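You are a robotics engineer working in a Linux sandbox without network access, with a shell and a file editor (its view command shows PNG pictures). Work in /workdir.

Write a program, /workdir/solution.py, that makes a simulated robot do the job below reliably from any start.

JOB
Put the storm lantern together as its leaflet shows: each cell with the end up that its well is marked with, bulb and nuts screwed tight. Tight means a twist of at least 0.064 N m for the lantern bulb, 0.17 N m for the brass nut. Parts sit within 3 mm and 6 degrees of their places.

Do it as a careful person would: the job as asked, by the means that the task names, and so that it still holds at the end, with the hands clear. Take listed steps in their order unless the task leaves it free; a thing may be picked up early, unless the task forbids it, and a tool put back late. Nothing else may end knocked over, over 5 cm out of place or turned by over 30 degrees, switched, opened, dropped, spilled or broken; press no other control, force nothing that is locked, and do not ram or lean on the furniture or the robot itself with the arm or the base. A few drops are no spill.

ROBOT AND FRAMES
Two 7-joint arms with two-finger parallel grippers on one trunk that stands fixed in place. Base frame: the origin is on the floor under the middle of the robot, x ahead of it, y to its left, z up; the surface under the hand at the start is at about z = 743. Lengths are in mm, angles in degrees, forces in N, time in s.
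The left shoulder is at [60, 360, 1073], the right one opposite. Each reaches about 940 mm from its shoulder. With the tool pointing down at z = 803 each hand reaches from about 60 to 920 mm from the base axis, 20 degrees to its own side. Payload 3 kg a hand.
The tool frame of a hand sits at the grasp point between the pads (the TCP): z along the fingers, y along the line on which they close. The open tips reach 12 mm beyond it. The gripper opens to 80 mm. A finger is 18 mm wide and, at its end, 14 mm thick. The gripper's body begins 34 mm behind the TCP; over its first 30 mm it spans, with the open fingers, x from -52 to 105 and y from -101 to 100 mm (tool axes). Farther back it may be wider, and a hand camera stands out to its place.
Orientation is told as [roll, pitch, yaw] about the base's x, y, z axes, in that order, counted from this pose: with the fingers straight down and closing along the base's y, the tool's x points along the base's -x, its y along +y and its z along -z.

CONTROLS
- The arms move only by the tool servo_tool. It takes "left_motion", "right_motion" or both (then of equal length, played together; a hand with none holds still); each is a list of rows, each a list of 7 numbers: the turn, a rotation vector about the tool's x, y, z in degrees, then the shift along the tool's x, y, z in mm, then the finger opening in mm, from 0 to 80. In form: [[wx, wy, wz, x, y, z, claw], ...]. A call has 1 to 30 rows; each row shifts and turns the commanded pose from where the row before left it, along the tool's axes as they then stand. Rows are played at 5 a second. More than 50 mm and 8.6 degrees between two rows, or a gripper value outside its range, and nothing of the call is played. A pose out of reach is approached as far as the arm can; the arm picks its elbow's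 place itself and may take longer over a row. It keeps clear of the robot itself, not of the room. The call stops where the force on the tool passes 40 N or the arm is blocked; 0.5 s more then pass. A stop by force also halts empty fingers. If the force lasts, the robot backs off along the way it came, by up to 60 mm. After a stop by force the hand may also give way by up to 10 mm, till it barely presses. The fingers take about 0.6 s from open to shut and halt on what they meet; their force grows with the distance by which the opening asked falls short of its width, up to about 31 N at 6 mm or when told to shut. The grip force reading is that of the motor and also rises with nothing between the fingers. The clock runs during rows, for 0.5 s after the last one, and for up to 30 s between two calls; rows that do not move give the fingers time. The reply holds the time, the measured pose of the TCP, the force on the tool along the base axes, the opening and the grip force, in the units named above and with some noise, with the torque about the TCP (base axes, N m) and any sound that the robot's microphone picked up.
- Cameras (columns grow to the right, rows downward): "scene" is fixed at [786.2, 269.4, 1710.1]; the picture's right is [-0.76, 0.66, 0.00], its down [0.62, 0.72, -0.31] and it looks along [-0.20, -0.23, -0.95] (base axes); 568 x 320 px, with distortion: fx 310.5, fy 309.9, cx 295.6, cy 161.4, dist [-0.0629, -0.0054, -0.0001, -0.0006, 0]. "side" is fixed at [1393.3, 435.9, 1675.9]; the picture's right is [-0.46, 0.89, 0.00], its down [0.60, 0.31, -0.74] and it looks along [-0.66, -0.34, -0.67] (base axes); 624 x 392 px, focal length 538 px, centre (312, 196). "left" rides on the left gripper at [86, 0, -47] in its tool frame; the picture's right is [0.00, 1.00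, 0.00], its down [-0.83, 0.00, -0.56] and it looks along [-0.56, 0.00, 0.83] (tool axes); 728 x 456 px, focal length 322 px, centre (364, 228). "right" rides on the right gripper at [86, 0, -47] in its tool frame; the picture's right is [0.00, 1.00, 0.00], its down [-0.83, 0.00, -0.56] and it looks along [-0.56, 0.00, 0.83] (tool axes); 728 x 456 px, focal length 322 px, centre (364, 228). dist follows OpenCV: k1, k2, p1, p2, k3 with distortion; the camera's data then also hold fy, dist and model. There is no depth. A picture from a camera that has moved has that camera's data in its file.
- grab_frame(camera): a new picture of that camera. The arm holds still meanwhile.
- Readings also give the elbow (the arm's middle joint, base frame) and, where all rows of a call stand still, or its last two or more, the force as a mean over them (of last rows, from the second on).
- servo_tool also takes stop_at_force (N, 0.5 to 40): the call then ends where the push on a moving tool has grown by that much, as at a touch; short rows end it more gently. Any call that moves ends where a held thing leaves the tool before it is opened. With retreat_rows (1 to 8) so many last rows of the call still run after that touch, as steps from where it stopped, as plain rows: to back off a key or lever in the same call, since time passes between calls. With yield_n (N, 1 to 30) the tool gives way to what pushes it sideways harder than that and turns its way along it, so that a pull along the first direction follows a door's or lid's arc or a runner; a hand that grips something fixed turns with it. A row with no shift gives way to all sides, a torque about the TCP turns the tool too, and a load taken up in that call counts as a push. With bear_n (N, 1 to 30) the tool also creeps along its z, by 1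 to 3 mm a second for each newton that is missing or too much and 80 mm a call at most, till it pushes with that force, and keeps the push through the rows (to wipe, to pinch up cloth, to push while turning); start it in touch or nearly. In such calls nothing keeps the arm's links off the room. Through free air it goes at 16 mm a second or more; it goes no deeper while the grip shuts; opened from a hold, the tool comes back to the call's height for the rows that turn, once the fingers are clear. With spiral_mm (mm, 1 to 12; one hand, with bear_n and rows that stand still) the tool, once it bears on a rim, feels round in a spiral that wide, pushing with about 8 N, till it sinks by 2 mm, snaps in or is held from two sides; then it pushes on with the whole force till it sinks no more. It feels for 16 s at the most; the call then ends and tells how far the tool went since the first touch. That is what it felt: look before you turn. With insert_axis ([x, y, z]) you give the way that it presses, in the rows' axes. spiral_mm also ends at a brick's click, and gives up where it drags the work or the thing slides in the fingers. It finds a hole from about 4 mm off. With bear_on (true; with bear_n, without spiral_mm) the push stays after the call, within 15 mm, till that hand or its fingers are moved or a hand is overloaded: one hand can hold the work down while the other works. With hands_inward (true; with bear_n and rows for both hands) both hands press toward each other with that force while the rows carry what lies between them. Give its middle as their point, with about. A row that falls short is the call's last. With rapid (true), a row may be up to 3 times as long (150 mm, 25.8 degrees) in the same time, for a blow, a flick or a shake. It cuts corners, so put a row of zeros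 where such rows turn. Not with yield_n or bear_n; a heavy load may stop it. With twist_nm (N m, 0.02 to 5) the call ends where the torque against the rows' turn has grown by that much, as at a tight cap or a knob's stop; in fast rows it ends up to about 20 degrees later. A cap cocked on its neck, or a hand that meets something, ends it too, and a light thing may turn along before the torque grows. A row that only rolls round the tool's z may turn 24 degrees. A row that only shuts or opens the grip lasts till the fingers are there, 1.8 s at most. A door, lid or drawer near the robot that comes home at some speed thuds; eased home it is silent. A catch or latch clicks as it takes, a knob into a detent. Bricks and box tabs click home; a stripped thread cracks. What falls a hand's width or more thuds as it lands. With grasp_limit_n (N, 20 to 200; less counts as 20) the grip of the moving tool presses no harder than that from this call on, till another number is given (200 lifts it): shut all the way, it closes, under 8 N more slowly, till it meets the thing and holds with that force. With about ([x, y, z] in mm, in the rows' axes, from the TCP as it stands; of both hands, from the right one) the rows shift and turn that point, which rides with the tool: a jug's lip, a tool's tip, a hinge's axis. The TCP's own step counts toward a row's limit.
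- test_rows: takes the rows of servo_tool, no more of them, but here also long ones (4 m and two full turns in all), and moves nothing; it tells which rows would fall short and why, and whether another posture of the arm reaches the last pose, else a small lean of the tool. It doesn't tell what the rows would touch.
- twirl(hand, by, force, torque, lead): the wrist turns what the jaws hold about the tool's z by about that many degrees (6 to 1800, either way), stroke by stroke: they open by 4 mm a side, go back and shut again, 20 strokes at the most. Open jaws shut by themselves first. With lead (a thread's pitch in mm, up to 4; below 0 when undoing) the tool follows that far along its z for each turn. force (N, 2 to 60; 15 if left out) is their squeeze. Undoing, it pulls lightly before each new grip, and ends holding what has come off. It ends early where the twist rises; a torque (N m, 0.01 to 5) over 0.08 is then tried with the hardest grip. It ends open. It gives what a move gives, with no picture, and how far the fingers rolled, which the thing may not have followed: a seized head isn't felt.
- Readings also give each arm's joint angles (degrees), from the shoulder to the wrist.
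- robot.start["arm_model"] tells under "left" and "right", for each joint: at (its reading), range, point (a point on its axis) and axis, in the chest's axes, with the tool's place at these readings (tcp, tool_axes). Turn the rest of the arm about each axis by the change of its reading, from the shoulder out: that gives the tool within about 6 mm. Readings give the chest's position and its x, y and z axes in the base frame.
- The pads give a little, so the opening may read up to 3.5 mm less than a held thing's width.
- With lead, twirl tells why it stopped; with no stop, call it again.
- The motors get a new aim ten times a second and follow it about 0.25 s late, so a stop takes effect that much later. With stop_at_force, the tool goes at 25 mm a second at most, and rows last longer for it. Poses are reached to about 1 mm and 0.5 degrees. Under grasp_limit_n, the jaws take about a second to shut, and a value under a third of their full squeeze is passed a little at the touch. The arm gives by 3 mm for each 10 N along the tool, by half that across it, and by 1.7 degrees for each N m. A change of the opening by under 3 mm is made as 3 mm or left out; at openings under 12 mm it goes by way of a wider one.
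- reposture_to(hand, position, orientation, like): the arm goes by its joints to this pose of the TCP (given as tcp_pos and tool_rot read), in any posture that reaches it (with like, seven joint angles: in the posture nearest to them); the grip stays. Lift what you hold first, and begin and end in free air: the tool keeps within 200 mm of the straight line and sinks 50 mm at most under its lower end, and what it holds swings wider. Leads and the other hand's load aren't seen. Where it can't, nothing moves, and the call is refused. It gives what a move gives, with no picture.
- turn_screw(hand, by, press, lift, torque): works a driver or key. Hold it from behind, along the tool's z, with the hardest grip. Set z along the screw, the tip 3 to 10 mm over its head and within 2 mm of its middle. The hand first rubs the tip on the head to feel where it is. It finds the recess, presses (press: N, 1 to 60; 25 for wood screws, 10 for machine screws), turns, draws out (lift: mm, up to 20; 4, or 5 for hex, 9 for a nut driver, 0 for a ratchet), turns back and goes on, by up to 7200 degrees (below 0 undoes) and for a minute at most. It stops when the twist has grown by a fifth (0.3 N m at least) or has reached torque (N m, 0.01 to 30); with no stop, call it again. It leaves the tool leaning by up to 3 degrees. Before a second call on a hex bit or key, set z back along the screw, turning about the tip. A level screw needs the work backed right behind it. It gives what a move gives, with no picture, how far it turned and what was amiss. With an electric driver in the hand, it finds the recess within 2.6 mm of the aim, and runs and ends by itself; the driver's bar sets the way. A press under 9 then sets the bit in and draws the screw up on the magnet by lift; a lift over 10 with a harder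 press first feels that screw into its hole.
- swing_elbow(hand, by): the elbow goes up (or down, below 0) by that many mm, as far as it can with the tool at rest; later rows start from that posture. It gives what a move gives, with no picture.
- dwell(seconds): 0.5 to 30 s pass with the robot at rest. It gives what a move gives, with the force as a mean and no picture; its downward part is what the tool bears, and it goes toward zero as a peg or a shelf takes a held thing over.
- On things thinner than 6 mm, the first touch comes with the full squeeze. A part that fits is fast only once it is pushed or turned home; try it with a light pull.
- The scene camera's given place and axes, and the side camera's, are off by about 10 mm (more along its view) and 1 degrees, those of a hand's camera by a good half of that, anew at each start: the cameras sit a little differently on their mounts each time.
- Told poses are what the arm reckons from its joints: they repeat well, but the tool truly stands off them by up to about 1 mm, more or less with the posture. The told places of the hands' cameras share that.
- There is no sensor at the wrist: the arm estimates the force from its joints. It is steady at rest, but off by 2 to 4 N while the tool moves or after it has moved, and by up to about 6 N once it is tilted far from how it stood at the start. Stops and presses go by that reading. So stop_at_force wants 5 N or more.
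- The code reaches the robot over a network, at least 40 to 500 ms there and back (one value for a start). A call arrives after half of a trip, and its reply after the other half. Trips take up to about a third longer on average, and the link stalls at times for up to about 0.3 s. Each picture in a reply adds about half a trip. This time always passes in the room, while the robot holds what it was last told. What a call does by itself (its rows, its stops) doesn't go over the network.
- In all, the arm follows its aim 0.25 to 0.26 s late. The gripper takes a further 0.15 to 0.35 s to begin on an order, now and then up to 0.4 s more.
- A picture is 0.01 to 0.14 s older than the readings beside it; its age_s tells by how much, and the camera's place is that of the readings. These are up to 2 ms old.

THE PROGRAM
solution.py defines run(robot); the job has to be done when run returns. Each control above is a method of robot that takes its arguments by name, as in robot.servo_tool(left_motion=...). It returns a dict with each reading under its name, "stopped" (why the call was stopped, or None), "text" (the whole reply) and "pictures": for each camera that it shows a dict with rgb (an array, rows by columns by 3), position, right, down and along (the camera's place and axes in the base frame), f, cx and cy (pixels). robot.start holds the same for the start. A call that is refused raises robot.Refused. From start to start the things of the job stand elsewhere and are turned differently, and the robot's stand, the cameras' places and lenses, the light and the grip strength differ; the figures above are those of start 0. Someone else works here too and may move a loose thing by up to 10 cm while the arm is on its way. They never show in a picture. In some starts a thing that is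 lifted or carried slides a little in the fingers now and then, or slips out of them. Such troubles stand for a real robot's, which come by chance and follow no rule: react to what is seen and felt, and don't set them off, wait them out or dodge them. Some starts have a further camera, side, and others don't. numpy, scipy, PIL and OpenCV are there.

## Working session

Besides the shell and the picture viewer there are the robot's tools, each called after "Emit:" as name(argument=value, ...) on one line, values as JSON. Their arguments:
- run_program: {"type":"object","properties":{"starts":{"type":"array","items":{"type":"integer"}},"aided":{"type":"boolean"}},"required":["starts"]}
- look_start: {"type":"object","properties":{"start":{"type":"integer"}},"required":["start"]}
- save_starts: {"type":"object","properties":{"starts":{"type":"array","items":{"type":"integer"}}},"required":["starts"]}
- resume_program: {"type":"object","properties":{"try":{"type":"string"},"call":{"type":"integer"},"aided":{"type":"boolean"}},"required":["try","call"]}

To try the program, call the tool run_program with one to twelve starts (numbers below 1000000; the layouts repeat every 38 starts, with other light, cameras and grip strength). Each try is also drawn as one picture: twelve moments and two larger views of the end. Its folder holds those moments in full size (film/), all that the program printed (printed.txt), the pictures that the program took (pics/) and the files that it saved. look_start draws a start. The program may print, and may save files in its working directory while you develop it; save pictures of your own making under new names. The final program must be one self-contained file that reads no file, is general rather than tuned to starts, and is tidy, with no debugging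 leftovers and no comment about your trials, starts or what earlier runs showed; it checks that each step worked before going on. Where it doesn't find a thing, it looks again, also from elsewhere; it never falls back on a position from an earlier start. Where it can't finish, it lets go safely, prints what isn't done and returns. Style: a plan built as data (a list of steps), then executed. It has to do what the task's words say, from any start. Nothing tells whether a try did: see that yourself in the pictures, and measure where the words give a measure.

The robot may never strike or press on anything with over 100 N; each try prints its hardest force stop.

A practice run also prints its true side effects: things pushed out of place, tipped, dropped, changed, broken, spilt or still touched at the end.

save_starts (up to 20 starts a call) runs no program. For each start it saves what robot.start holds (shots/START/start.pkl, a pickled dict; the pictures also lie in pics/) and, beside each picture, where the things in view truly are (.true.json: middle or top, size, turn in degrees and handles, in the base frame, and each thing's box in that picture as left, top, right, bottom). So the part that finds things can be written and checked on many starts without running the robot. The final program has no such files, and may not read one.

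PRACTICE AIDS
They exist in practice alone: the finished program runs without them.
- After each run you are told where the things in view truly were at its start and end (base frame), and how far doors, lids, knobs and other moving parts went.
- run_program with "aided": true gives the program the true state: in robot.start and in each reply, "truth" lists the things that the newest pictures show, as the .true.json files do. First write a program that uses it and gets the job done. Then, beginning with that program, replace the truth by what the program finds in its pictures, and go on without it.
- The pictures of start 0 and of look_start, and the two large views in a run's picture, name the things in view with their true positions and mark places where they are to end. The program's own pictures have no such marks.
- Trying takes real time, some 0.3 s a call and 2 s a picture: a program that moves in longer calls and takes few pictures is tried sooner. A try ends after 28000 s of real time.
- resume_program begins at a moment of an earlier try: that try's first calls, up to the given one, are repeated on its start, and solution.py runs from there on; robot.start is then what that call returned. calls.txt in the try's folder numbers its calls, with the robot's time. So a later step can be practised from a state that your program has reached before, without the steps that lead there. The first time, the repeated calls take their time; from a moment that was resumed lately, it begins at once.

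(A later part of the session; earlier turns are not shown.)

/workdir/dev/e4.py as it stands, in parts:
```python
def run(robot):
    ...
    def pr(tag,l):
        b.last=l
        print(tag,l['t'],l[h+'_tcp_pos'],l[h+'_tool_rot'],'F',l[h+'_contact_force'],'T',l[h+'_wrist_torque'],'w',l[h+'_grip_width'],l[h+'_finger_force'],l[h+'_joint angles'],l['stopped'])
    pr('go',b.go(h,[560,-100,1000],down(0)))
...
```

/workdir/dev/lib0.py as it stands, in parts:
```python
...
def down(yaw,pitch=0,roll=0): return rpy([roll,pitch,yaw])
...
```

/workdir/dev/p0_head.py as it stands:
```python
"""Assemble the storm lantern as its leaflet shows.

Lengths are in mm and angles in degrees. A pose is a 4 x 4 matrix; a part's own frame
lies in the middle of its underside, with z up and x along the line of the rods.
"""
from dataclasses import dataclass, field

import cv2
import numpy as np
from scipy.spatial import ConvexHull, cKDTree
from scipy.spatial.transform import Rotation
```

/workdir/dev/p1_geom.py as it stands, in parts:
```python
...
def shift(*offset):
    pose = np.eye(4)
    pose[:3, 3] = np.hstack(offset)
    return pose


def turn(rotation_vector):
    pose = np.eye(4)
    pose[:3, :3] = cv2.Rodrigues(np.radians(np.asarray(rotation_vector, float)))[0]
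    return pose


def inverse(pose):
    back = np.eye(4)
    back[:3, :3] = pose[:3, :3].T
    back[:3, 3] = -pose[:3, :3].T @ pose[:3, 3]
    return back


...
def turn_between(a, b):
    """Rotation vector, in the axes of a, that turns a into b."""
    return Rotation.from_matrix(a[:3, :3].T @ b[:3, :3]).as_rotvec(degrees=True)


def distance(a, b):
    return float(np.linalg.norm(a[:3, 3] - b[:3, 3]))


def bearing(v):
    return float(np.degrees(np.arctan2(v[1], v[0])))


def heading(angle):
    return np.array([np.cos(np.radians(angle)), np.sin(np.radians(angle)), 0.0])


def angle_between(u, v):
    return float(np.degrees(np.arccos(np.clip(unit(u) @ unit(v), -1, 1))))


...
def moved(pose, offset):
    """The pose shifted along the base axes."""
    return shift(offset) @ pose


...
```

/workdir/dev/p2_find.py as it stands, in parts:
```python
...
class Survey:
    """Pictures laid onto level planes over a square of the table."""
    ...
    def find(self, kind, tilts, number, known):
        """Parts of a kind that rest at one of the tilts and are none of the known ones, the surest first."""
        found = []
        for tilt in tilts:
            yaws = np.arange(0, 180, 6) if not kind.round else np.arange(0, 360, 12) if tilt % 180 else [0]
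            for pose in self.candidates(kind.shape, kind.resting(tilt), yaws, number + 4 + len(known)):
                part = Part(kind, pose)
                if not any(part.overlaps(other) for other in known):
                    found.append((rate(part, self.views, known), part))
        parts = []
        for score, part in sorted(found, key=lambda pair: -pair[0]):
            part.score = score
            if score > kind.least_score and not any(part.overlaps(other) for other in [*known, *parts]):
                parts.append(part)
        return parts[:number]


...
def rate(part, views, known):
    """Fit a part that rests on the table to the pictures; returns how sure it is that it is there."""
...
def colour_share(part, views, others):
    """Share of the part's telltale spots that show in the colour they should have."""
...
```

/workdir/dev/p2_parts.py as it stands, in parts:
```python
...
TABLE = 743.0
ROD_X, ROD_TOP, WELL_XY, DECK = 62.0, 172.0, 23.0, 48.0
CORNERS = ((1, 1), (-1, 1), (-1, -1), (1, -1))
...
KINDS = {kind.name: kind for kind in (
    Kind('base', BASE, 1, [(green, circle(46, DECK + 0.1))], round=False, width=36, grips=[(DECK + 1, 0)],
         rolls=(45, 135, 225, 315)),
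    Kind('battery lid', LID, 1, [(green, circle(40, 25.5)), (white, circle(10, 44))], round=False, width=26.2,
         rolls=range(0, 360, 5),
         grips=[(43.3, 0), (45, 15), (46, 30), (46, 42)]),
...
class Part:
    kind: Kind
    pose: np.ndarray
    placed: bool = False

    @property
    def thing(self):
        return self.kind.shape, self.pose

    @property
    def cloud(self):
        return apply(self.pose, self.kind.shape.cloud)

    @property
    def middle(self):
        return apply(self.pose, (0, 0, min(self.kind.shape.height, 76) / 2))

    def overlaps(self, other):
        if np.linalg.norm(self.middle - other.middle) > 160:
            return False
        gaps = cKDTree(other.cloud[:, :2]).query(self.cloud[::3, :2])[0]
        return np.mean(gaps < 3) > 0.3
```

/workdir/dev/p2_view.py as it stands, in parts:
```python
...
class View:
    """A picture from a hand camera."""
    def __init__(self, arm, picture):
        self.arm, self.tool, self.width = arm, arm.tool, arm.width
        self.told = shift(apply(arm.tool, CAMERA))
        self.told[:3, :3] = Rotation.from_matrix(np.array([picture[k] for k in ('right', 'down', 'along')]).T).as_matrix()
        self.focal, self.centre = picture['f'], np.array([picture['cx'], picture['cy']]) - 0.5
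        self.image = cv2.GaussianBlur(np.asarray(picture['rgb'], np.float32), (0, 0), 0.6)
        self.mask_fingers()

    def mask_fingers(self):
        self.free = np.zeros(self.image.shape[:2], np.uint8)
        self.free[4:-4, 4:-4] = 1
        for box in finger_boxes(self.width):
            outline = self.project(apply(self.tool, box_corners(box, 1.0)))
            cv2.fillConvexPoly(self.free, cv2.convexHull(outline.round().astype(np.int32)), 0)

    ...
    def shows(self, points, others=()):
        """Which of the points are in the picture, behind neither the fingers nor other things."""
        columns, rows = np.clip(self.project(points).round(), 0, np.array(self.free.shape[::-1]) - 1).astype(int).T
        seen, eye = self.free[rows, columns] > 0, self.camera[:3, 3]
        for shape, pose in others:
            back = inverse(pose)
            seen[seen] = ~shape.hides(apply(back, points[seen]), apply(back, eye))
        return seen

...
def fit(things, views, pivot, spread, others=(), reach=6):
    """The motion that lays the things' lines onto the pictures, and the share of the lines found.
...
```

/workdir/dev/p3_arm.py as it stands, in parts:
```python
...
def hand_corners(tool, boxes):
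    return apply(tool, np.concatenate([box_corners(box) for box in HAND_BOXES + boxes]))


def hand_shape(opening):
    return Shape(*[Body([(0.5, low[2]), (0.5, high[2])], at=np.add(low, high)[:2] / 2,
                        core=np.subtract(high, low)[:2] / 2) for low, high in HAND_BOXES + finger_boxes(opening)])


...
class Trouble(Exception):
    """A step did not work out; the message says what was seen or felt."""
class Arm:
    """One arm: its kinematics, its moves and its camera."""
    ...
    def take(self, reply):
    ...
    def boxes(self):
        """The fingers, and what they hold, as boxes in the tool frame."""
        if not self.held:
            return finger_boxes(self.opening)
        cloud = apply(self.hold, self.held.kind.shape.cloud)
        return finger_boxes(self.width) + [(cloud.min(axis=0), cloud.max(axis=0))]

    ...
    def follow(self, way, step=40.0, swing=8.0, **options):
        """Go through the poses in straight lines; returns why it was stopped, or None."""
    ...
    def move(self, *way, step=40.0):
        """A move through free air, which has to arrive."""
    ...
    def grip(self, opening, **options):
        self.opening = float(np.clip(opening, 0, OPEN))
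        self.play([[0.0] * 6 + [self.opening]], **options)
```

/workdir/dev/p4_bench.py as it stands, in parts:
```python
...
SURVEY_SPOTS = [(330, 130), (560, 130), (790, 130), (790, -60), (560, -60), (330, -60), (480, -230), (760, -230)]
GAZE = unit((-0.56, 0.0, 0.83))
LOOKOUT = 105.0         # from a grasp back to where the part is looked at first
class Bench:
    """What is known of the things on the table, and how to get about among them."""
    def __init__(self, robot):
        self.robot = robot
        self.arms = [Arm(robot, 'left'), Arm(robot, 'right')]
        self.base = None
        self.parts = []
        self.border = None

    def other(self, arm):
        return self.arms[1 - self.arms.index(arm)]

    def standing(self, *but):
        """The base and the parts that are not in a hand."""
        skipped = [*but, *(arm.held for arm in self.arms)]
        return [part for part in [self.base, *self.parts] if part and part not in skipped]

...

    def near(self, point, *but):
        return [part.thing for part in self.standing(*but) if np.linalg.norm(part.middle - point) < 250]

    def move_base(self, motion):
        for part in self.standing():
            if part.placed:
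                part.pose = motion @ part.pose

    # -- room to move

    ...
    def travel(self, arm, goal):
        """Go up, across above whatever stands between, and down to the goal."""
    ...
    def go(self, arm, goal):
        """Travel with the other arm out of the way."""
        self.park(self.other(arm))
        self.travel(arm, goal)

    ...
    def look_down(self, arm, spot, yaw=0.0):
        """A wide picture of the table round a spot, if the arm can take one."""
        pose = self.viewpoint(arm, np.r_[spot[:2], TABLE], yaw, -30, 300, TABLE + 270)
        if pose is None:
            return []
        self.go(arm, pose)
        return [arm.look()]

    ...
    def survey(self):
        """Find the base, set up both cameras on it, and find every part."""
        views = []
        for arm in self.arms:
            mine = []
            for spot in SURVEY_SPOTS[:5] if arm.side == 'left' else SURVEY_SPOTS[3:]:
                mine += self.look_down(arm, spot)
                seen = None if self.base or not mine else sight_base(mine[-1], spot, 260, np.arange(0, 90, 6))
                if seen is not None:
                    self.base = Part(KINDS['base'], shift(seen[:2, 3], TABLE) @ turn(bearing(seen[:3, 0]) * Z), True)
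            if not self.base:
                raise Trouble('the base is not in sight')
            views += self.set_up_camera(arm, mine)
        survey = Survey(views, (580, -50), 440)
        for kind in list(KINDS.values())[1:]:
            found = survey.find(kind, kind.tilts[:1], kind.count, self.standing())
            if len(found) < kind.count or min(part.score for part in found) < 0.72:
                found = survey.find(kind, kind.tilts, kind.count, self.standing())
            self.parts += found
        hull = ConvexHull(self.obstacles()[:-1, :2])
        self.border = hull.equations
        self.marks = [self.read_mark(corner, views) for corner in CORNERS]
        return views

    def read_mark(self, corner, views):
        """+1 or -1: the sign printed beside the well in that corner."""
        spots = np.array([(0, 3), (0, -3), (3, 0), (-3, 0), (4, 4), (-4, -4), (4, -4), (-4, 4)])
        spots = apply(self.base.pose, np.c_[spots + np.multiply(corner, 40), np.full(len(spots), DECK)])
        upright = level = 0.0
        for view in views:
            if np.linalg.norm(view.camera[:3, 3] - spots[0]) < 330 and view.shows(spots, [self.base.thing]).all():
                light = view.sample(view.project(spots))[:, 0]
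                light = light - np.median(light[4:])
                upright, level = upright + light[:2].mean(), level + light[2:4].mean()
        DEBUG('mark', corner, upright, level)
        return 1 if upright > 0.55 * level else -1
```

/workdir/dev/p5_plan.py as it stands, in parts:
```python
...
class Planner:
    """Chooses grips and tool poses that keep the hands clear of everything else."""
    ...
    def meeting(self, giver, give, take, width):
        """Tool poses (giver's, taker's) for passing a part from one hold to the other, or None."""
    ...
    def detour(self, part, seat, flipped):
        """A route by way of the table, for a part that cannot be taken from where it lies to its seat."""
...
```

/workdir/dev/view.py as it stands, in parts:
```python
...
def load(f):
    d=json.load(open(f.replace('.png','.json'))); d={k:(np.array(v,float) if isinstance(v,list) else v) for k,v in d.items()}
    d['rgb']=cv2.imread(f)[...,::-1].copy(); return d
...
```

View /workdir/start0/pics/000_scene.png

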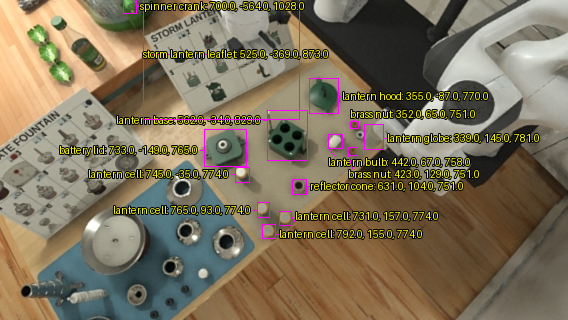

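View /workdir/start0/pics/000_right.png

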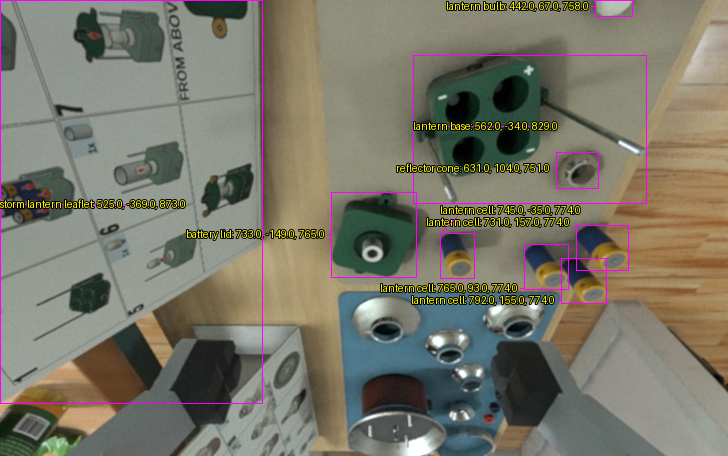

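```bash
cd /workdir/dev; python3 - <<'E'
import json,glob
for f in glob.glob('/workdir/shots/0/pics/*scene*.true.json'):
    d=json.load(open(f)); print(d.keys())
    for t in d['things']: print({k:v for k,v in t.items() if k!='box'})
E
cat ../runs/009_start0/calls.txt | head -8 | cut -c1-200; ls ../runs/009_start0
```

```text
dict_keys(['time_s', 'things'])
{'name': 'lantern base', 'centre': [562.0, -34.0, 829.0], 'size': [142.0, 100.0, 172.0], 'yaw': -73.0, 'tilt': 0, 'foot_top_z': [743.0, 915.0]}
{'name': 'lantern cell', 'centre': [792.0, 155.0, 774.0], 'size': [33.0, 33.0, 61.0], 'yaw': 101.0, 'tilt': 0, 'foot_top_z': [743.0, 804.0]}
{'name': 'lantern cell', 'centre': [731.0, 157.0, 774.0], 'size': [33.0, 33.0, 61.0], 'yaw': 51.0, 'tilt': 0, 'foot_top_z': [743.0, 804.0]}
{'name': 'lantern cell', 'centre': [765.0, 93.0, 774.0], 'size': [33.0, 33.0, 61.0], 'yaw': -156.0, 'tilt': 0, 'foot_top_z': [743.0, 804.0]}
{'name': 'lantern cell', 'centre': [745.0, -35.0, 774.0], 'size': [33.0, 33.0, 61.0], 'yaw': 150.0, 'tilt': 0, 'foot_top_z': [743.0, 804.0]}
{'name': 'battery lid', 'centre': [733.0, -149.0, 765.0], 'size': [142.0, 100.0, 44.0], 'yaw': -17.0, 'tilt': 0, 'foot_top_z': [743.0, 787.0]}
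{'name': 'reflector cone', 'centre': [631.0, 104.0, 751.0], 'size': [44.0, 44.0, 17.0], 'yaw': -74.0, 'tilt': 0, 'foot_top_z': [743.0, 760.0]}
{'name': 'lantern globe', 'centre': [339.0, 145.0, 781.0], 'size': [59.0, 59.0, 76.0], 'yaw': 129.0, 'tilt': 0, 'foot_top_z': [743.0, 819.0]}
{'name': 'lantern hood', 'centre': [355.0, -87.0, 770.0], 'size': [142.0, 100.0, 54.0], 'yaw': 63.0, 'tilt': 0, 'foot_top_z': [743.0, 797.0]}
{'name': 'lantern bulb', 'centre': [442.0, 67.0, 758.0], 'size': [30.0, 30.0, 58.0], 'yaw': 10.0, 'tilt': 90, 'foot_top_z': [743.0, 773.0]}
{'name': 'brass nut', 'centre': [423.0, 129.0, 751.0], 'size': [25.0, 25.0, 16.0], 'yaw': 75.0, 'tilt': 0, 'foot_top_z': [743.0, 759.0]}
{'name': 'brass nut', 'centre': [352.0, 65.0, 751.0], 'size': [25.0, 25.0, 16.0], 'yaw': -94.0, 'tilt': 0, 'foot_top_z': [743.0, 759.0]}
{'name': 'storm lantern leaflet', 'centre': [525.0, -369.0, 873.0], 'size': [420.0, 193.0, 265.0], 'yaw': 170.0, 'tilt': 0, 'foot_top_z': [740.0, 1005.0]}
{'name': 'spinner crank', 'centre': [700.0, -564.0, 1028.0], 'handles': [[700.0, -556.0, 1035.0]], 'moves': 'turns', 'axis': [0.0, 1.0, 0.0], 'pivot': [700.0, -596.0, 985.0], 'now': 0.0, 'shut_open': [0.0, 360.0]}
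1 2.6 s servo_tool
2 4.9 s servo_tool
3 6.0 s servo_tool
4 6.2 s grab_frame
5 10.7 s servo_tool
6 10.9 s grab_frame
7 13.5 s servo_tool
8 13.6 s grab_frame
calls.txt
film
film.png
pics
printed.txt
s0.pkl
solution.py
views.pkl
```

```bash
cd /workdir/dev; python3 - <<'E'
import re
s=open('p2_parts.py').read()
s=s.replace("""    pose: np.ndarray
    placed: bool = False
""","""    pose: np.ndarray
    placed: bool = False
    score: float = 0.0          # how well the last pictures showed it
""")
open('p2_parts.py','w').write(s)
s=open('p4_bench.py').read()
s=s.replace("""        self.border = None
""","""        self.border = None
        self.marks = []
""",1)
s=s.replace("""    def near(self, point, *but):""","""    def lantern(self):
        return [part for part in self.standing() if part.placed]

    def near(self, point, *but):""")
s=s.replace("""        for part in self.standing():
            if part.placed:
                part.pose = motion @ part.pose""","""        for part in self.lantern():
            part.pose = motion @ part.pose""")
s=s.replace("""        DEBUG('mark', corner, upright, level)
""","")
s+='''
    def confirm(self, part, views):
        """Refit a loose part to new pictures; returns whether they show it where it was."""
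        was = part.pose
        if rate(part, views, self.standing(part)) > part.kind.least_score:
            return True
        DEBUG('not confirmed', part.kind.name, P(was), P(part.pose), part.score)
        part.pose = was
        return False

    def seek(self, part):
        """Find a part that is not where it was: first nearby, then all over the table."""
        last, views = part.middle, []
        arms = sorted((arm for arm in self.arms if not arm.held), key=lambda arm: np.linalg.norm(arm.shoulder - last))
        nearby = [last + 45 * heading(angle) for angle in (0, 120, 240)]
        for spots, middle, half, least in ((nearby, last, 170, 0.7), (SURVEY_SPOTS, TABLE_MIDDLE, 440, 0.0)):
            for spot in spots:
                views += self.look_down(arms[0], spot) or self.look_down(arms[-1], spot)
            found = Survey(views, middle, half).find(part.kind, part.kind.tilts, 1, self.standing(part))
            if found and found[0].score > min(least, part.kind.least_score + 0.2):
                part.pose = found[0].pose
                DEBUG('found again', part.kind.name, P(part.pose), found[0].score)
                return
        raise Trouble(f'the {part.kind.name} is not in sight')
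'''
s=s.replace("GAZE = unit","TABLE_MIDDLE = (580, -50)\nGAZE = unit").replace("Survey(views, (580, -50), 440)","Survey(views, TABLE_MIDDLE, 440)")
open('p4_bench.py','w').write(s)
s=open('p2_find.py').read()
s=s.replace("""                    found.append((rate(part, self.views, known), part))
        parts = []
        for score, part in sorted(found, key=lambda pair: -pair[0]):
            part.score = score
            if score > kind.least_score and not any(part.overlaps(other) for other in [*known, *parts]):
                parts.append(part)
""","""                    found += [part] if rate(part, self.views, known) > kind.least_score else []
        parts = []
        for part in sorted(found, key=lambda part: -part.score):
            if not any(part.overlaps(other) for other in [*known, *parts]):
                parts.append(part)
""")
s=s.replace("""    part.pose = motion @ part.pose
    return score * min(1.0, 0.3 + 1.4 * colour_share(part, views, others))""","""    part.pose = motion @ part.pose
    part.score = score * min(1.0, 0.3 + 1.4 * colour_share(part, views, others))
    return part.score""")
open('p2_find.py','w').write(s)
E
cat > p6_hands.py <<'E'


# ---------------------------------------------------------------- handling parts

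HIGH = TABLE + ROD_TOP + 22     # what is carried above this clears the rods


def raised(arm, tool):
    """The pose, lifted so that the hand and its load are above the rods."""
    return moved(tool, max(0, HIGH - hand_corners(tool, arm.boxes())[:, 2].min()) * Z)


class Hands:
    """Takes parts up, passes them from hand to hand and puts them down."""

    def __init__(self, bench):
        self.bench, self.planner = bench, Planner(bench)

    def close_on(self, arm, part):
        arm.grip(0)
        DEBUG('closed', part.kind.name, arm.width, arm.reply[arm.side + '_finger_force'], arm.force)
        if not -5 < arm.width - part.kind.width < 3:
            arm.grip(part.kind.width + 16)
            raise Trouble(f'the fingers shut to {arm.width:.0f} mm on the {part.kind.name}')
        arm.held, arm.hold = part, inverse(arm.tool) @ part.pose

    def let_go(self, arm, room=8.0):
        arm.held = None
        arm.grip(arm.width + room)

    def withdraw(self, arm, back=30.0):
        out = arm.aim @ shift(0, 0, -back)
        arm.move(out, raised(arm, out))

    def pick(self, part, grasp):
        """Take a part from the table; returns False where it turns out to lie elsewhere."""
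        bench, arm, planned, views = self.bench, grasp.arm, part.pose, []

        def tool(back):
            return part.pose @ inverse(grasp.hold) @ shift(0, 0, -back)
        arm.opening = grasp.opening
        bench.go(arm, raised(arm, tool(LOOKOUT)))
        for way in ((), (LOOKOUT, 40)):
            if way:
                arm.move(*map(tool, way))
            views.append(arm.look())
            there = bench.confirm(part, views)
            DEBUG('pick look', part.kind.name, P(part.pose), part.score)
            if not there or distance(planned, part.pose) > 4:
                self.withdraw(arm, 0)
                if not there:
                    bench.seek(part)
                return False
        arm.move(tool(22))
        if arm.follow([tool(0)], step=5, stop_at_force=8):
            raise Trouble(f'the fingers met something on their way to the {part.kind.name}')
        self.close_on(arm, part)
        arm.move(moved(arm.aim, 45 * Z), step=15)
        self.regard(arm, arm.look())
        arm.move(raised(arm, arm.aim))
        return True

    def regard(self, arm, view):
        """Measure in a picture how the part sits in the fingers."""
        part = arm.held
        for reach, slack in ((6, 1), (24, 3)):
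            spread = slack * np.array([1.0, 3.0, 1.5, 2.0, 0.4, 1.0])
            motion, score = fit([(part.kind.shape, view.tool @ arm.hold)], [view], view.tool, spread, reach=reach)
            change = inverse(view.tool) @ motion @ view.tool
            DEBUG('regard', part.kind.name, change[:3, 3], turn_between(np.eye(4), change), score)
            if score > part.kind.least_score:
                arm.hold = change @ arm.hold
                part.pose = arm.tool @ arm.hold
                return
        raise Trouble(f'it does not show how the {part.kind.name} sits in the fingers')

    def pass_on(self, giver, take):
        """Pass the held part to the other hand; returns that arm."""
        bench, part, taker = self.bench, giver.held, self.bench.other(giver)
        poses = self.planner.meeting(giver, giver.hold, take, part.kind.width)
        if not poses:
            raise Trouble(f'the {part.kind.name} cannot be passed on as it is held')
        bench.go(giver, poses[0])
        self.regard(giver, giver.look())
        hold = inverse(poses[1]) @ part.pose
        hold = take @ turn(bearing((inverse(take) @ hold)[:3, 0]) * Z)
        taker.opening, seen, views = part.kind.width + 16, part.pose, []
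        bench.travel(taker, seen @ inverse(hold) @ shift(0, 0, -170))
        for back in (75, 30):
            taker.move(seen @ inverse(hold) @ shift(0, 0, -back))
            views.append(taker.look())
            motion, score = fit([(part.kind.shape, seen)], views, taker.tool, (1, 1, 0, 2, 2, 2),
                                [(hand_shape(giver.width), giver.tool)], reach=8)
            DEBUG('pass', (inverse(taker.tool) @ motion @ taker.tool)[:3, :3] @ Z, (motion @ seen - seen)[:3, 3], score)
            seen = motion @ seen
        if score < part.kind.least_score or taker.follow([seen @ inverse(hold)], step=5, stop_at_force=8):
            taker.move(taker.aim @ shift(0, 0, -120))
            raise Trouble(f'the {taker.side} hand cannot get at the {part.kind.name}')
        part.pose = seen
        self.close_on(taker, part)
        self.let_go(giver, 16)
        giver.move(giver.aim @ shift(0, 0, -130))
        self.regard(taker, taker.look())
        return taker

    def put_down(self, arm, pose):
        """Set the held part on the table."""
        part = arm.held

        def tool(rise):
            return moved(pose, rise * Z) @ inverse(arm.hold)
        self.bench.go(arm, raised(arm, tool(30)))
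        arm.move(tool(30))
        self.regard(arm, arm.look())
        arm.move(tool(8))
        arm.follow([tool(-2)], step=1.5, stop_at_force=6)
        self.let_go(arm, 12)
        part.pose = pose
        self.withdraw(arm)

    def fetch(self, kind, seat, flipped):
        """Get a part of the kind into a hand that can seat it; returns that arm."""
        for _ in range(6):
            loose = [part for part in self.bench.parts if part.kind is kind and not part.placed]
            routes = list(filter(None, (self.planner.route(part, seat, flipped) for part in loose)))
            routes = routes or list(filter(None, (self.planner.detour(part, seat, flipped) for part in loose)))
            if not routes:
                break
            route = min(routes, key=lambda route: route.cost)
            arm = route.grasp.arm
            DEBUG('route', kind.name, arm.side, P(route.part.pose), route.cost, route.take is not None, route.lay is not None)
            if not self.pick(route.part, route.grasp):
                continue
            if route.lay is not None:
                self.put_down(arm, route.lay)
                continue
            return arm if route.take is None else self.pass_on(arm, route.take)
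        raise Trouble(f'no hand can bring the {kind.name} to its place')
E
cat > p7_job.py <<'E'


# ---------------------------------------------------------------- the job

@dataclass
class Step:
    """A part to put in, with its seat in the frame of the base."""
    title: str
    kind: Kind
    seat: np.ndarray
    entry: float                # height above the seat at which it meets its guide
    looks: tuple = ((0, 0, 45), (0, 0, 8))  # where to look from: x and y of the tool, and height over the entry
    torque: float = 0.0
    part: Part = None


def build_plan(marks):
    cells = [Step(f'a cell with {"+" if mark > 0 else "-"} up', KINDS['cell'],
                  shift(np.multiply(corner, WELL_XY), 8) if mark > 0
                  else shift(np.multiply(corner, WELL_XY), 69) @ turn(180 * X), 40)
             for mark, corner in sorted(zip(marks, CORNERS), reverse=True)]
    aside = ((0, 120, 40), (0, -120, 40), (0, 0, 10))
    return cells + [
        Step('the battery lid', KINDS['battery lid'], shift(0, 0, DECK), ROD_TOP - DECK, aside),
        Step('the reflector cone', KINDS['reflector cone'], shift(0, 0, 73.4), 18.5),
        Step('the bulb', KINDS['bulb'], shift(0, 0, 80), 12, torque=0.064),
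        Step('the globe', KINDS['globe'], shift(0, 0, 73.4), 18, ((0, 0, 70), (0, 0, 8))),
        Step('the hood', KINDS['hood'], shift(0, 0, 143.4), 22, aside),
        Step('the first nut', KINDS['brass nut'], shift(ROD_X, 0, 168), 4, torque=0.17),
        Step('the second nut', KINDS['brass nut'], shift(-ROD_X, 0, 168), 4, torque=0.17)]


class Job:
    """Carries out the steps of the plan."""

    def __init__(self, bench):
        self.bench, self.hands = bench, Hands(bench)

    def sight_lantern(self, views, load):
        """Refit the lantern, as far as it is built, to pictures in which the hand holds `load`."""
        bench = self.bench
        firm = [part for part in bench.lantern() if not part.kind.round]
        for view in views:
            view.blockers = [(load.kind.shape, view.tool @ view.arm.hold)] if load else []
        motion, score = fit([part.thing for part in firm], views, bench.base.pose, (0.15, 0.15, 2, 3, 3, 1),
                            bench.near(bench.base.middle, *firm), reach=8)
        for view in views:
            view.blockers = []
        change = inverse(bench.base.pose) @ motion @ bench.base.pose
        DEBUG('lantern', change[:3, 3], turn_between(np.eye(4), change), score)
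        if score < 0.4:
            raise Trouble('the lantern does not show where it stood')
        bench.move_base(motion)

    def put_in(self, arm, step):
        bench, hands, part = self.bench, self.hands, arm.held
        seating = hands.planner.seating(arm, part.kind, arm.hold, bench.base.pose @ step.seat)
        if not seating:
            raise Trouble(f'the {part.kind.name} cannot be put in as it is held')
        _, spin, drop = seating

        def tool(rise):
            return moved(bench.base.pose @ step.seat @ turn(spin * Z), rise * Z) @ inverse(arm.hold)
        views = []
        for x, y, rise in step.looks:
            pose = tool(step.entry + rise) @ shift(x, y, 0)
            if not views:
                bench.go(arm, raised(arm, pose))
            arm.move(pose)
            views.append(arm.look())
            hands.regard(arm, views[-1])
            self.sight_lantern(views, part)
        arm.move(tool(step.entry + 3))
        DEBUG('entry', spin, drop, P(part.pose), arm.force)
        stopped = arm.follow([tool(max(step.entry - 6, drop))], step=1.2, stop_at_force=7)
        DEBUG('in', stopped, (inverse(bench.base.pose) @ part.pose)[:3, 3], arm.force)
        if not stopped and drop < step.entry - 12:
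            stopped = arm.follow([tool(drop + 5)], step=4, stop_at_force=12)
            DEBUG('down', stopped, (inverse(bench.base.pose) @ part.pose)[:3, 3], arm.force)
        if not stopped:
            stopped = arm.follow([tool(drop or -2)], step=1.2, stop_at_force=10)
            DEBUG('home', stopped, (inverse(bench.base.pose) @ part.pose)[:3, 3], arm.force)
        return spin

    def carry_out(self, step):
        bench, hands = self.bench, self.hands
        arm = hands.fetch(step.kind, bench.base.pose @ step.seat, step.seat[2, 2] < 0)
        part = arm.held
        self.put_in(arm, step)
        hands.let_go(arm, 7)
        part.pose, part.placed, step.part = bench.base.pose @ step.seat, True, part
        hands.withdraw(arm)
        view = arm.look()
E
python3 - <<'E'
s=open('/workdir/dev/p2_view.py').read()
s=s.replace("""        self.mask_fingers()

    def mask""","""        self.blockers = []
        self.mask_fingers()

    def mask""")
s=s.replace("for shape, pose in others:\n            back","for shape, pose in [*others, *self.blockers]:\n            back")
open('/workdir/dev/p2_view.py','w').write(s)
E
cat > dbg.py <<'E'


import pickle as _pk, time as _tm, os as _os, traceback as _tb
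_VIEWS=[]
def DEBUG(*a):
    print('%.0f'%max(x.reply['t'] for x in _B[0].arms), '#%d'%len(_VIEWS), *[np.round(x,2) if isinstance(x,(float,np.ndarray,np.floating)) else x for x in a])
def look(self):
    r=self.robot.grab_frame(camera=self.side); pic=r['pictures'][self.side]
    v=View(self,pic)
    _VIEWS.append(dict(side=self.side,tool=self.tool.copy(),width=self.width,pic={k:pic[k] for k in pic if k!='rgb'},t=self.reply['t'],mount=self.mount_error.copy(),
        jpg=cv2.imencode('.png',np.asarray(pic['rgb']))[1],truth=r.get('truth'),
        held=self.held and (self.held.kind.name,self.hold.copy()),tag=TAG[0],parts=_B and [(p.kind.name,p.pose.copy(),p.placed) for p in _B[0].standing()]))
    v.n=len(_VIEWS)-1
    return v
Arm.look=look
TAG=['']; _B=[]
def SAVE():
    _pk.dump(_VIEWS,open('views.pkl','wb'))
def STATE(b,name):
    _pk.dump(dict(t=max(a.reply['t'] for a in b.arms),base=b.base.pose,parts=[(p.kind.name,p.pose,p.placed) for p in b.parts],border=b.border,marks=b.marks,mount=[a.mount_error for a in b.arms],
      arms=[(a.opening,a.held and b.parts.index(a.held),a.hold,a.aim) for a in b.arms]),open(name+'.pkl','wb'))
    DEBUG('STATE',name)
def RESTORE(b,f):
    d=_pk.load(open(f,'rb')); b.base=Part(KINDS['base'],d['base'],True); b.parts=[Part(KINDS[n],p,pl) for n,p,pl in d['parts']]; b.border=d['border']; b.marks=d['marks']
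    for a,m,(o,h,hold,aim) in zip(b.arms,d['mount'],d['arms']): a.mount_error=m; a.opening=o; a.held=None if h is None else b.parts[h]; a.hold=hold
def P(p): return '[%.1f %.1f %.1f|t%.1f y%.1f]'%(*p[:3,3],angle_between(p[:3,2],Z),bearing(p[:3,0]))
E
cat > t1.py <<'E'
def run(robot):
    b=Bench(robot); _B.append(b)
    try:
        b.survey(); job=Job(b)
        for k,step in enumerate(build_plan(b.marks)[:6]):
            b.arms[0].take(robot.dwell(seconds=0.5)); STATE(b,'s%d'%k); TAG[0]=step.title
            job.carry_out(step)
        b.arms[0].take(robot.dwell(seconds=0.5)); STATE(b,'s%d'%(k+1))
    except Exception: print(_tb.format_exc()[-700:])
    finally: SAVE()
E
cat > build.sh <<'E'
#!/bin/bash
# build.sh tailfile -> solution.py
cd /workdir/dev
cat p0_head.py p1_geom.py p2_shapes.py p2_parts.py p2_view.py p2_find.py p3_arm.py p4_bench.py p5_plan.py p6_hands.py p7_job.py "$@" > ../solution.py
python3 -m py_compile ../solution.py
E
./build.sh dbg.py t1.py; python3 -m pyflakes ../solution.py 2>&1 | head
```

```text
python3.13: No module named pyflakes
```

Emit:
run_program(starts=[0], aided=true)

```text
start 0: the program ran to its end; ended at 421 s after 255 calls; force stops 0; side effects: none; picture: runs/010_start0/film.png
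truly, at the start (base frame, mm): lantern base middle [562.0, -34.0, 829.0], turned -73.0 degrees; lantern cell middle [792.0, 155.0, 774.0], turned 101.0 degrees; lantern cell middle [731.0, 157.0, 774.0], turned 51.0 degrees; lantern cell middle [765.0, 93.0, 774.0], turned -156.0 degrees; lantern cell middle [745.0, -35.0, 774.0], turned 150.0 degrees; battery lid middle [733.0, -149.0, 765.0], turned -17.0 degrees; reflector cone middle [631.0, 104.0, 751.0], turned -74.0 degrees; lantern globe middle [339.0, 145.0, 781.0], turned 129.0 degrees; lantern hood middle [355.0, -87.0, 770.0], turned 63.0 degrees; lantern bulb middle [442.0, 67.0, 758.0], turned 10.0 degrees; brass nut middle [423.0, 129.0, 751.0], turned 75.0 degrees; brass nut middle [352.0, 65.0, 751.0], turned -94.0 degrees; storm lantern leaflet middle [525.0, -369.0, 873.0], turned 170.0 degrees; spinner crank middle [700.0, -564.0, 1028.0], turned to 0.0 degrees (shut 0.0, open 360.0)
truly, at the end (base frame, mm): lantern base middle [562.0, -33.0, 829.0], turned -73.0 degrees; lantern cell middle [547.0, -62.0, 780.0], turned 151.0 degrees; lantern cell middle [534.0, -19.0, 780.0], turned 6.0 degrees; lantern cell middle [578.0, -4.0, 780.0], turned -135.0 degrees; lantern cell middle [591.0, -49.0, 780.0], turned -156.0 degrees; battery lid middle [562.0, -33.0, 813.0], turned 107.0 degrees; reflector cone middle [562.0, -34.0, 825.0], turned 68.0 degrees; lantern globe middle [339.0, 145.0, 781.0], turned 129.0 degrees; lantern hood middle [355.0, -87.0, 770.0], turned 63.0 degrees; lantern bulb middle [442.0, 67.0, 758.0], turned 10.0 degrees; brass nut middle [423.0, 129.0, 751.0], turned 75.0 degrees; brass nut middle [352.0, 65.0, 751.0], turned -94.0 degrees; storm lantern leaflet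 middle [525.0, -369.0, 873.0], turned 170.0 degrees; largest tier middle [915.0, -123.0, 756.0], turned 180.0 degrees; large tier middle [907.0, 97.0, 756.0], turned 180.0 degrees; spinner crank middle [700.0, -564.0, 1028.0], turned to 0.0 degrees (shut 0.0, open 360.0)
truly, parts that move: spinner crank turns from 0 (shut) to 360 (open) degrees: 0 at the start, 0 to 0 on the way, 0 at the end
-0.18  0.22  0.19] 0.81
292 #48 closed cell 32.4 31.2 [-0.9  0.9  4.7]
296 #49 regard cell [ 0.99  0.07 -0.48] [ 0.34 -1.51  0.02] 0.85
311 #50 regard cell [-0.3   0.27  0.03] [0.24 1.08 0.1 ] 0.82
311 #50 lantern [-0.26 -0.01 -1.01] [ 0.02  0.17 -0.25] 0.65
313 #51 regard cell [-0.14  0.07  0.09] [0.09 0.18 0.01] 0.75
313 #51 lantern [-0.06  0.07  0.16] [ 0.02  0.01 -0.  ] 0.63
314 #51 entry 220 6 [547.4 -61.7 854.8|t179.8 y-113.6] [0.3 0.8 1.8]
316 #51 in None [-22.81  22.36 103.37] [-0.6  1.4  2.5]
319 #51 down None [-22.86  22.43  81.17] [0. 1. 1.]
321 #51 home None [-23.06  23.44  75.07] [ 0.  -0.4  0.5]
326 #52 STATE s4
326 #52 route battery lid right [733.2 -149.6 742.3|t0.2 y163.2] 5.27 False False
330 #53 pick look battery lid [732.9 -149.6 742.7|t0.1 y163.2] 0.68
332 #54 pick look battery lid [732.7 -149.4 742.2|t0.2 y163.2] 0.65
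338 #54 closed battery lid 25.7 30.3 [-0.5  0.3  4.7]
341 #55 regard battery lid [-0.05  0.2  -0.77] [ 0.27  0.12 -0.03] 0.59
352 #56 regard battery lid [ 0.14 -0.17 -0.09] [-0.3  -0.16 -0.07] 0.59
352 #56 lantern [ 0.08 -0.04  0.37] [ 0.03 -0.15  0.15] 0.67
356 #57 regard battery lid [ 0.03 -0.09 -0.09] [ 0.08 -0.09 -0.12] 0.59
356 #57 lantern [-0.22  0.12 -0.28] [0.03 0.07 0.03] 0.62
358 #58 regard battery lid [-0.09  0.11  0.08] [0.06 0.1  0.13] 0.6
358 #58 lantern [-0.06  0.02 -0.02] [0.02 0.05 0.  ] 0.56
360 #58 entry 180 0 [563.1 -34.1 917.4|t0.2 y-73.5] [ 1.2  1.1 -0.6]
362 #58 in None [ -1.03  -0.55 166.25] [ 0.8  0.9 -0.6]
369 #58 down None [-0.49 -0.78 52.85] [-0.4  0.6  0.6]
371 #58 home None [-0.6  -0.28 48.35] [-1.3 -0.1  4.9]
376 #59 STATE s5
376 #59 route reflector cone left [631.6 103.8 743.6|t0.0 y2.7] 6.31 False False
387 #60 pick look reflector cone [631.5 103.6 743.6|t0.0 y2.7] 0.79
390 #61 pick look reflector cone [631.6 103.6 742.9|t0.1 y-0.4] 0.76
394 #61 closed reflector cone 42.9 30.9 [0.8 0.9 0.3]
397 #62 regard reflector cone [ 1.51 -1.2  -0.58] [ 0.46  0.29 -0.2 ] 0.76
408 #63 regard reflector cone [0.2  0.01 0.02] [0.11 0.08 0.01] 0.8
408 #63 lantern [ 0.5   0.13 -0.32] [ 0.18  0.05 -0.12] 0.62
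410 #64 regard reflector cone [-0.13  0.03  0.15] [ 0.06 -0.01  0.01] 0.77
410 #64 lantern [-0.16  0.16  0.31] [0.1  0.08 0.06] 0.56
411 #64 entry 35 4 [562.7 -33.2 837.2|t0.5 y141.8] [ 0.7 -0.5  1.3]
414 #64 in None [-0.43 -0.   85.77] [1.9 0.7 1.2]
415 #64 down None [-2.300e-01 -8.000e-02  8.217e+01] [1.6 0.  1.4]
417 #64 home None [-2.800e-01  3.000e-02  7.747e+01] [ 1.4 -0.5  2.4]
421 #65 STATE s6
```

View /workdir/runs/010_start0/film.png

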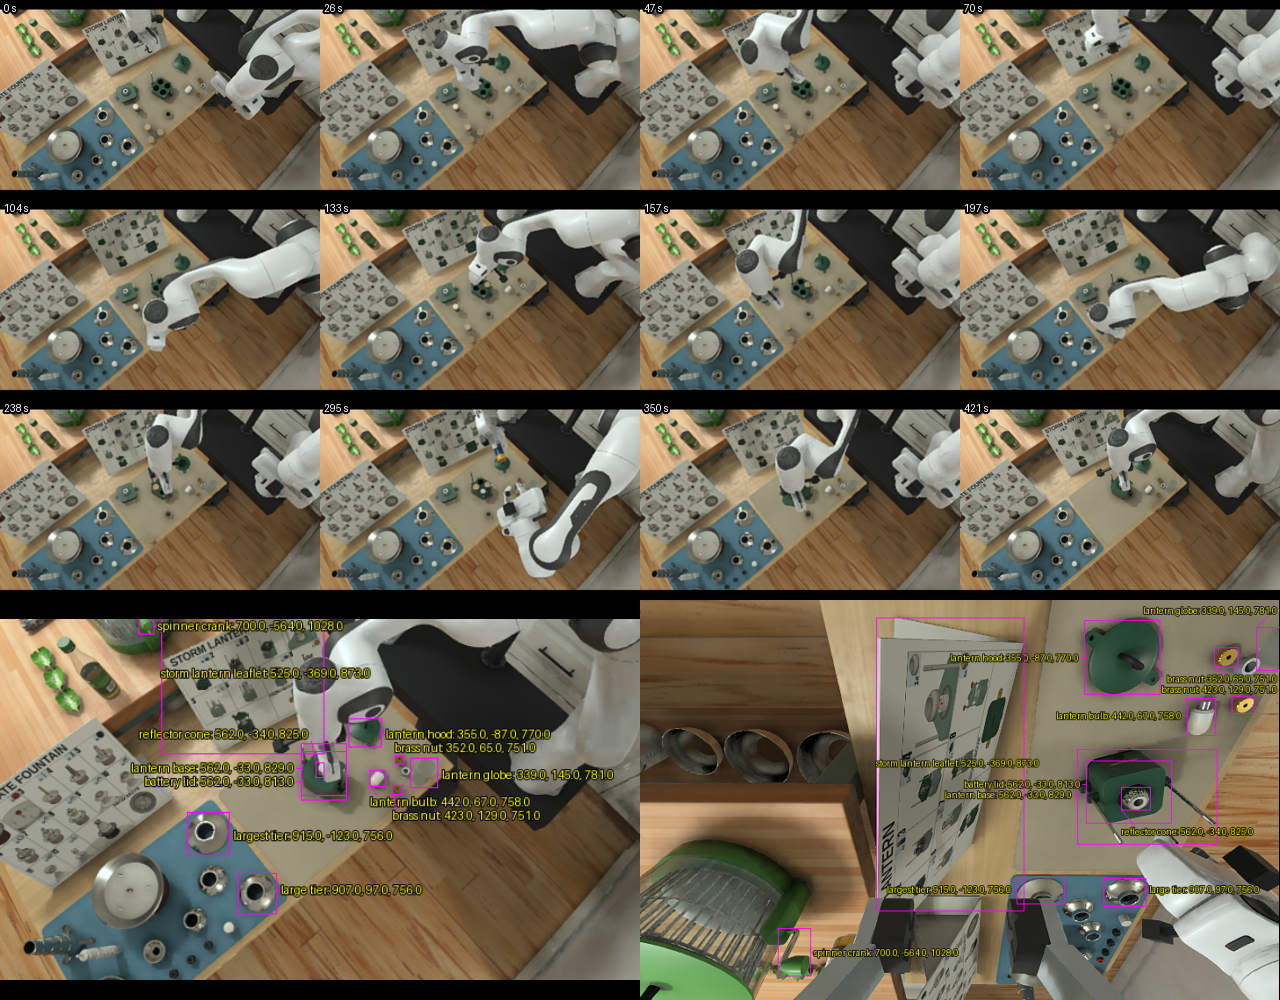

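```bash
cd /workdir/runs/010_start0; head -62 printed.txt; ls pics | tail -3; tail -3 calls.txt
```

```text
91 #20 STATE s0
91 #20 route cell left [731.6 157.2 743.8|t0.6 y0.7] 11.14 False False
105 #21 pick look cell [731.3 157.9 744.7|t0.5 y2.4] 0.87
107 #22 pick look cell [731.6 157.4 742.8|t0.4 y5.5] 0.46
113 #22 closed cell 32.4 30.7 [ 0.2 -0.1  2.1]
114 #23 regard cell [ 0.09  0.2  -0.43] [ 0.55 -0.16  0.  ] 0.74
121 #24 regard cell [ 0.18 -0.02 -0.12] [ 0.17 -0.01  0.  ] 0.75
121 #24 lantern [0.34 0.25 0.35] [-0.03  0.06  0.14] 0.78
122 #25 regard cell [ 0.08  0.09 -0.13] [-0.08 -0.05  0.  ] 0.77
122 #25 lantern [-0.02 -0.08  0.24] [-0.1   0.08 -0.12] 0.73
124 #25 entry 215 6 [534.5 -18.4 793.8|t0.4 y-37.8] [ 0.5 -0.3  0.6]
126 #25 in None [22.61 22.01 41.57] [ 1.5 -0.2  1.5]
128 #25 down None [22.56 22.09 19.27] [ 0.  -0.4  2. ]
130 #25 home None [22.73 22.27 13.87] [0.4 0.3 0.8]
135 #26 STATE s1
135 #26 route cell right [744.7 -34.5 742.8|t0.7 y1.0] 12.03 False False
146 #27 pick look cell [744.6 -34.4 743.5|t0.8 y1.5] 0.87
148 #28 pick look cell [745.2 -34.7 742.6|t0.5 y3.4] 0.81
153 #28 closed cell 32.4 31.0 [ 0.9 -0.8  1.5]
155 #29 regard cell [ 0.1  -0.97 -0.75] [-0.56 -0.34  0.05] 0.78
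163 #30 regard cell [-0.01 -0.06  0.16] [-0.01  0.32 -0.  ] 0.78
163 #30 lantern [-0.41 -0.1  -0.36] [ 0.18 -0.06 -0.05] 0.77
167 #31 regard cell [-0.09 -0.   -0.06] [ 0.14  0.12 -0.  ] 0.77
167 #31 lantern [ 0.25 -0.16  0.03] [-0.01 -0.05  0.02] 0.71
168 #31 entry 310 9 [590.5 -49.2 793.3|t0.3 y56.7] [1.3 0.7 0.5]
171 #31 in None [-23.22 -22.4   41.72] [0.5 1.3 0.6]
173 #31 down None [-23.28 -22.47  22.02] [0.8 1.2 0. ]
175 #31 home None [-23.06 -22.25  16.72] [0.7 1.1 0. ]
180 #32 STATE s2
180 #32 route cell left [764.6 93.5 744.0|t0.6 y-0.0] 26.07 True False
192 #33 pick look cell [764.1 93.4 744.0|t0.5 y-0.0] 0.85
194 #34 pick look cell [764.4 93.5 742.9|t0.5 y2.1] 0.8
202 #34 closed cell 32.4 30.9 [ 1.8 -0.3  1.6]
204 #35 regard cell [ 0.06  0.25 -0.32] [ 0.68 -0.09 -0.01] 0.74
212 #36 regard cell [-0.14 -0.03 -0.01] [ 0.16 -0.   -0.  ] 0.68
218 #37 pass [-0.01  0.01  1.  ] [ 0.64  0.17 -0.88] 0.89
222 #38 pass [-0.01  0.    1.  ] [-0.69 -0.25  0.08] 0.83
226 #38 closed cell 32.4 31.3 [-0.4 -0.1  3.6]
229 #39 regard cell [ 0.89 -0.25 -0.31] [ 0.26 -1.39  0.02] 0.89
240 #40 regard cell [-0.23  0.01 -0.03] [-0.16  0.84 -0.  ] 0.87
240 #40 lantern [-0.1   0.05 -0.22] [-0.02  0.03 -0.01] 0.74
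241 #41 regard cell [ 0.06 -0.02 -0.15] [ 0.24  0.4  -0.  ] 0.73
241 #41 lantern [ 0.38 -0.21  0.84] [-0.14 -0.11  0.09] 0.67
242 #41 entry 40 6 [577.9 -4.4 855.7|t179.9 y66.9] [-0.5  0.6  0.9]
245 #41 in None [ 23.24 -23.46 105.57] [-3.3 -1.6  5.5]
247 #41 down None [ 23.26 -22.57  77.27] [1.4 1.2 1. ]
248 #41 home None [ 22.75 -22.84  74.97] [-0.9  1.8  1.3]
254 #42 STATE s3
254 #42 route cell left [791.7 155.0 743.8|t0.7 y1.2] 26.38 True False
265 #43 pick look cell [791.4 155.2 743.7|t0.5 y1.2] 0.88
266 #44 pick look cell [791.7 155.1 743.0|t0.3 y4.9] 0.84
272 #44 closed cell 32.4 31.2 [1.9 1.2 1.9]
274 #45 regard cell [ 0.26 -0.05 -0.26] [ 0.32  0.03 -0.  ] 0.75
280 #46 regard cell [-0.22  0.02  0.12] [-0.08  0.07  0.  ] 0.78
286 #47 pass [-0.02  0.    1.  ] [-0.07  0.87 -0.71] 0.81
288 #48 pass [-0.01 -0.    1.  ] [-0.18  0.22  0.19] 0.81
292 #48 closed cell 32.4 31.2 [-0.9  0.9  4.7]
296 #49 regard cell [ 0.99  0.07 -0.48] [ 0.34 -1.51  0.02] 0.85
311 #50 regard cell [-0.3   0.27  0.03] [0.24 1.08 0.1 ] 0.82
311 #50 lantern [-0.26 -0.01 -1.01] [ 0.02  0.17 -0.25] 0.65
313 #51 regard cell [-0.14  0.07  0.09] [0.09 0.18 0.01] 0.75
313 #51 lantern [-0.06  0.07  0.16] [ 0.02  0.01 -0.  ] 0.63
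284_left.png
292_left.json
292_left.png
253 419.7 s servo_tool
254 419.8 s grab_frame
255 421.1 s dwell
```

```bash
cd /workdir; ls runs/003_start0/pics | head -30; ls /tmp/*.png | head -40; cat mont.py
```

```text
000_left.json
000_left.png
000_right.json
000_right.png
000_scene.json
000_scene.png
000_side.json
000_side.png
002_right.json
002_right.png
004_right.json
004_right.png
007_right.json
007_right.png
009_right.json
009_right.png
012_right.json
012_right.png
/tmp/a.png
/tmp/b.png
import sys,cv2,numpy as np
def mont(files,out,cols,scale=1.0,labels=None):
    ims=[]
    for i,f in enumerate(files):
        im=cv2.imread(f) if isinstance(f,str) else f
        if im is None: im=np.zeros((100,100,3),np.uint8)
        if scale!=1: im=cv2.resize(im,None,fx=scale,fy=scale,interpolation=cv2.INTER_AREA if scale<1 else cv2.INTER_CUBIC)
        im=im.copy()
        l=labels[i] if labels else (f if isinstance(f,str) else str(i))
        cv2.putText(im,l[-28:],(3,12),0,0.4,(0,255,255),1)
        ims.append(im)
    h=max(i.shape[0] for i in ims);w=max(i.shape[1] for i in ims)
    rows=(len(ims)+cols-1)//cols
    M=np.zeros((rows*h,cols*w,3),np.uint8)
    for i,im in enumerate(ims):
        M[i//cols*h:i//cols*h+im.shape[0],i%cols*w:i%cols*w+im.shape[1]]=im
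    cv2.imwrite(out,M)
if __name__=='__main__':
    mont(sys.argv[4:],sys.argv[1],int(sys.argv[2]),float(sys.argv[3]))
```

```bash
cd /workdir; python3 mont.py /tmp/a.png 2 1.0 runs/003_start0/pics/00[2479]_right.png
```

```text
(no output)
```

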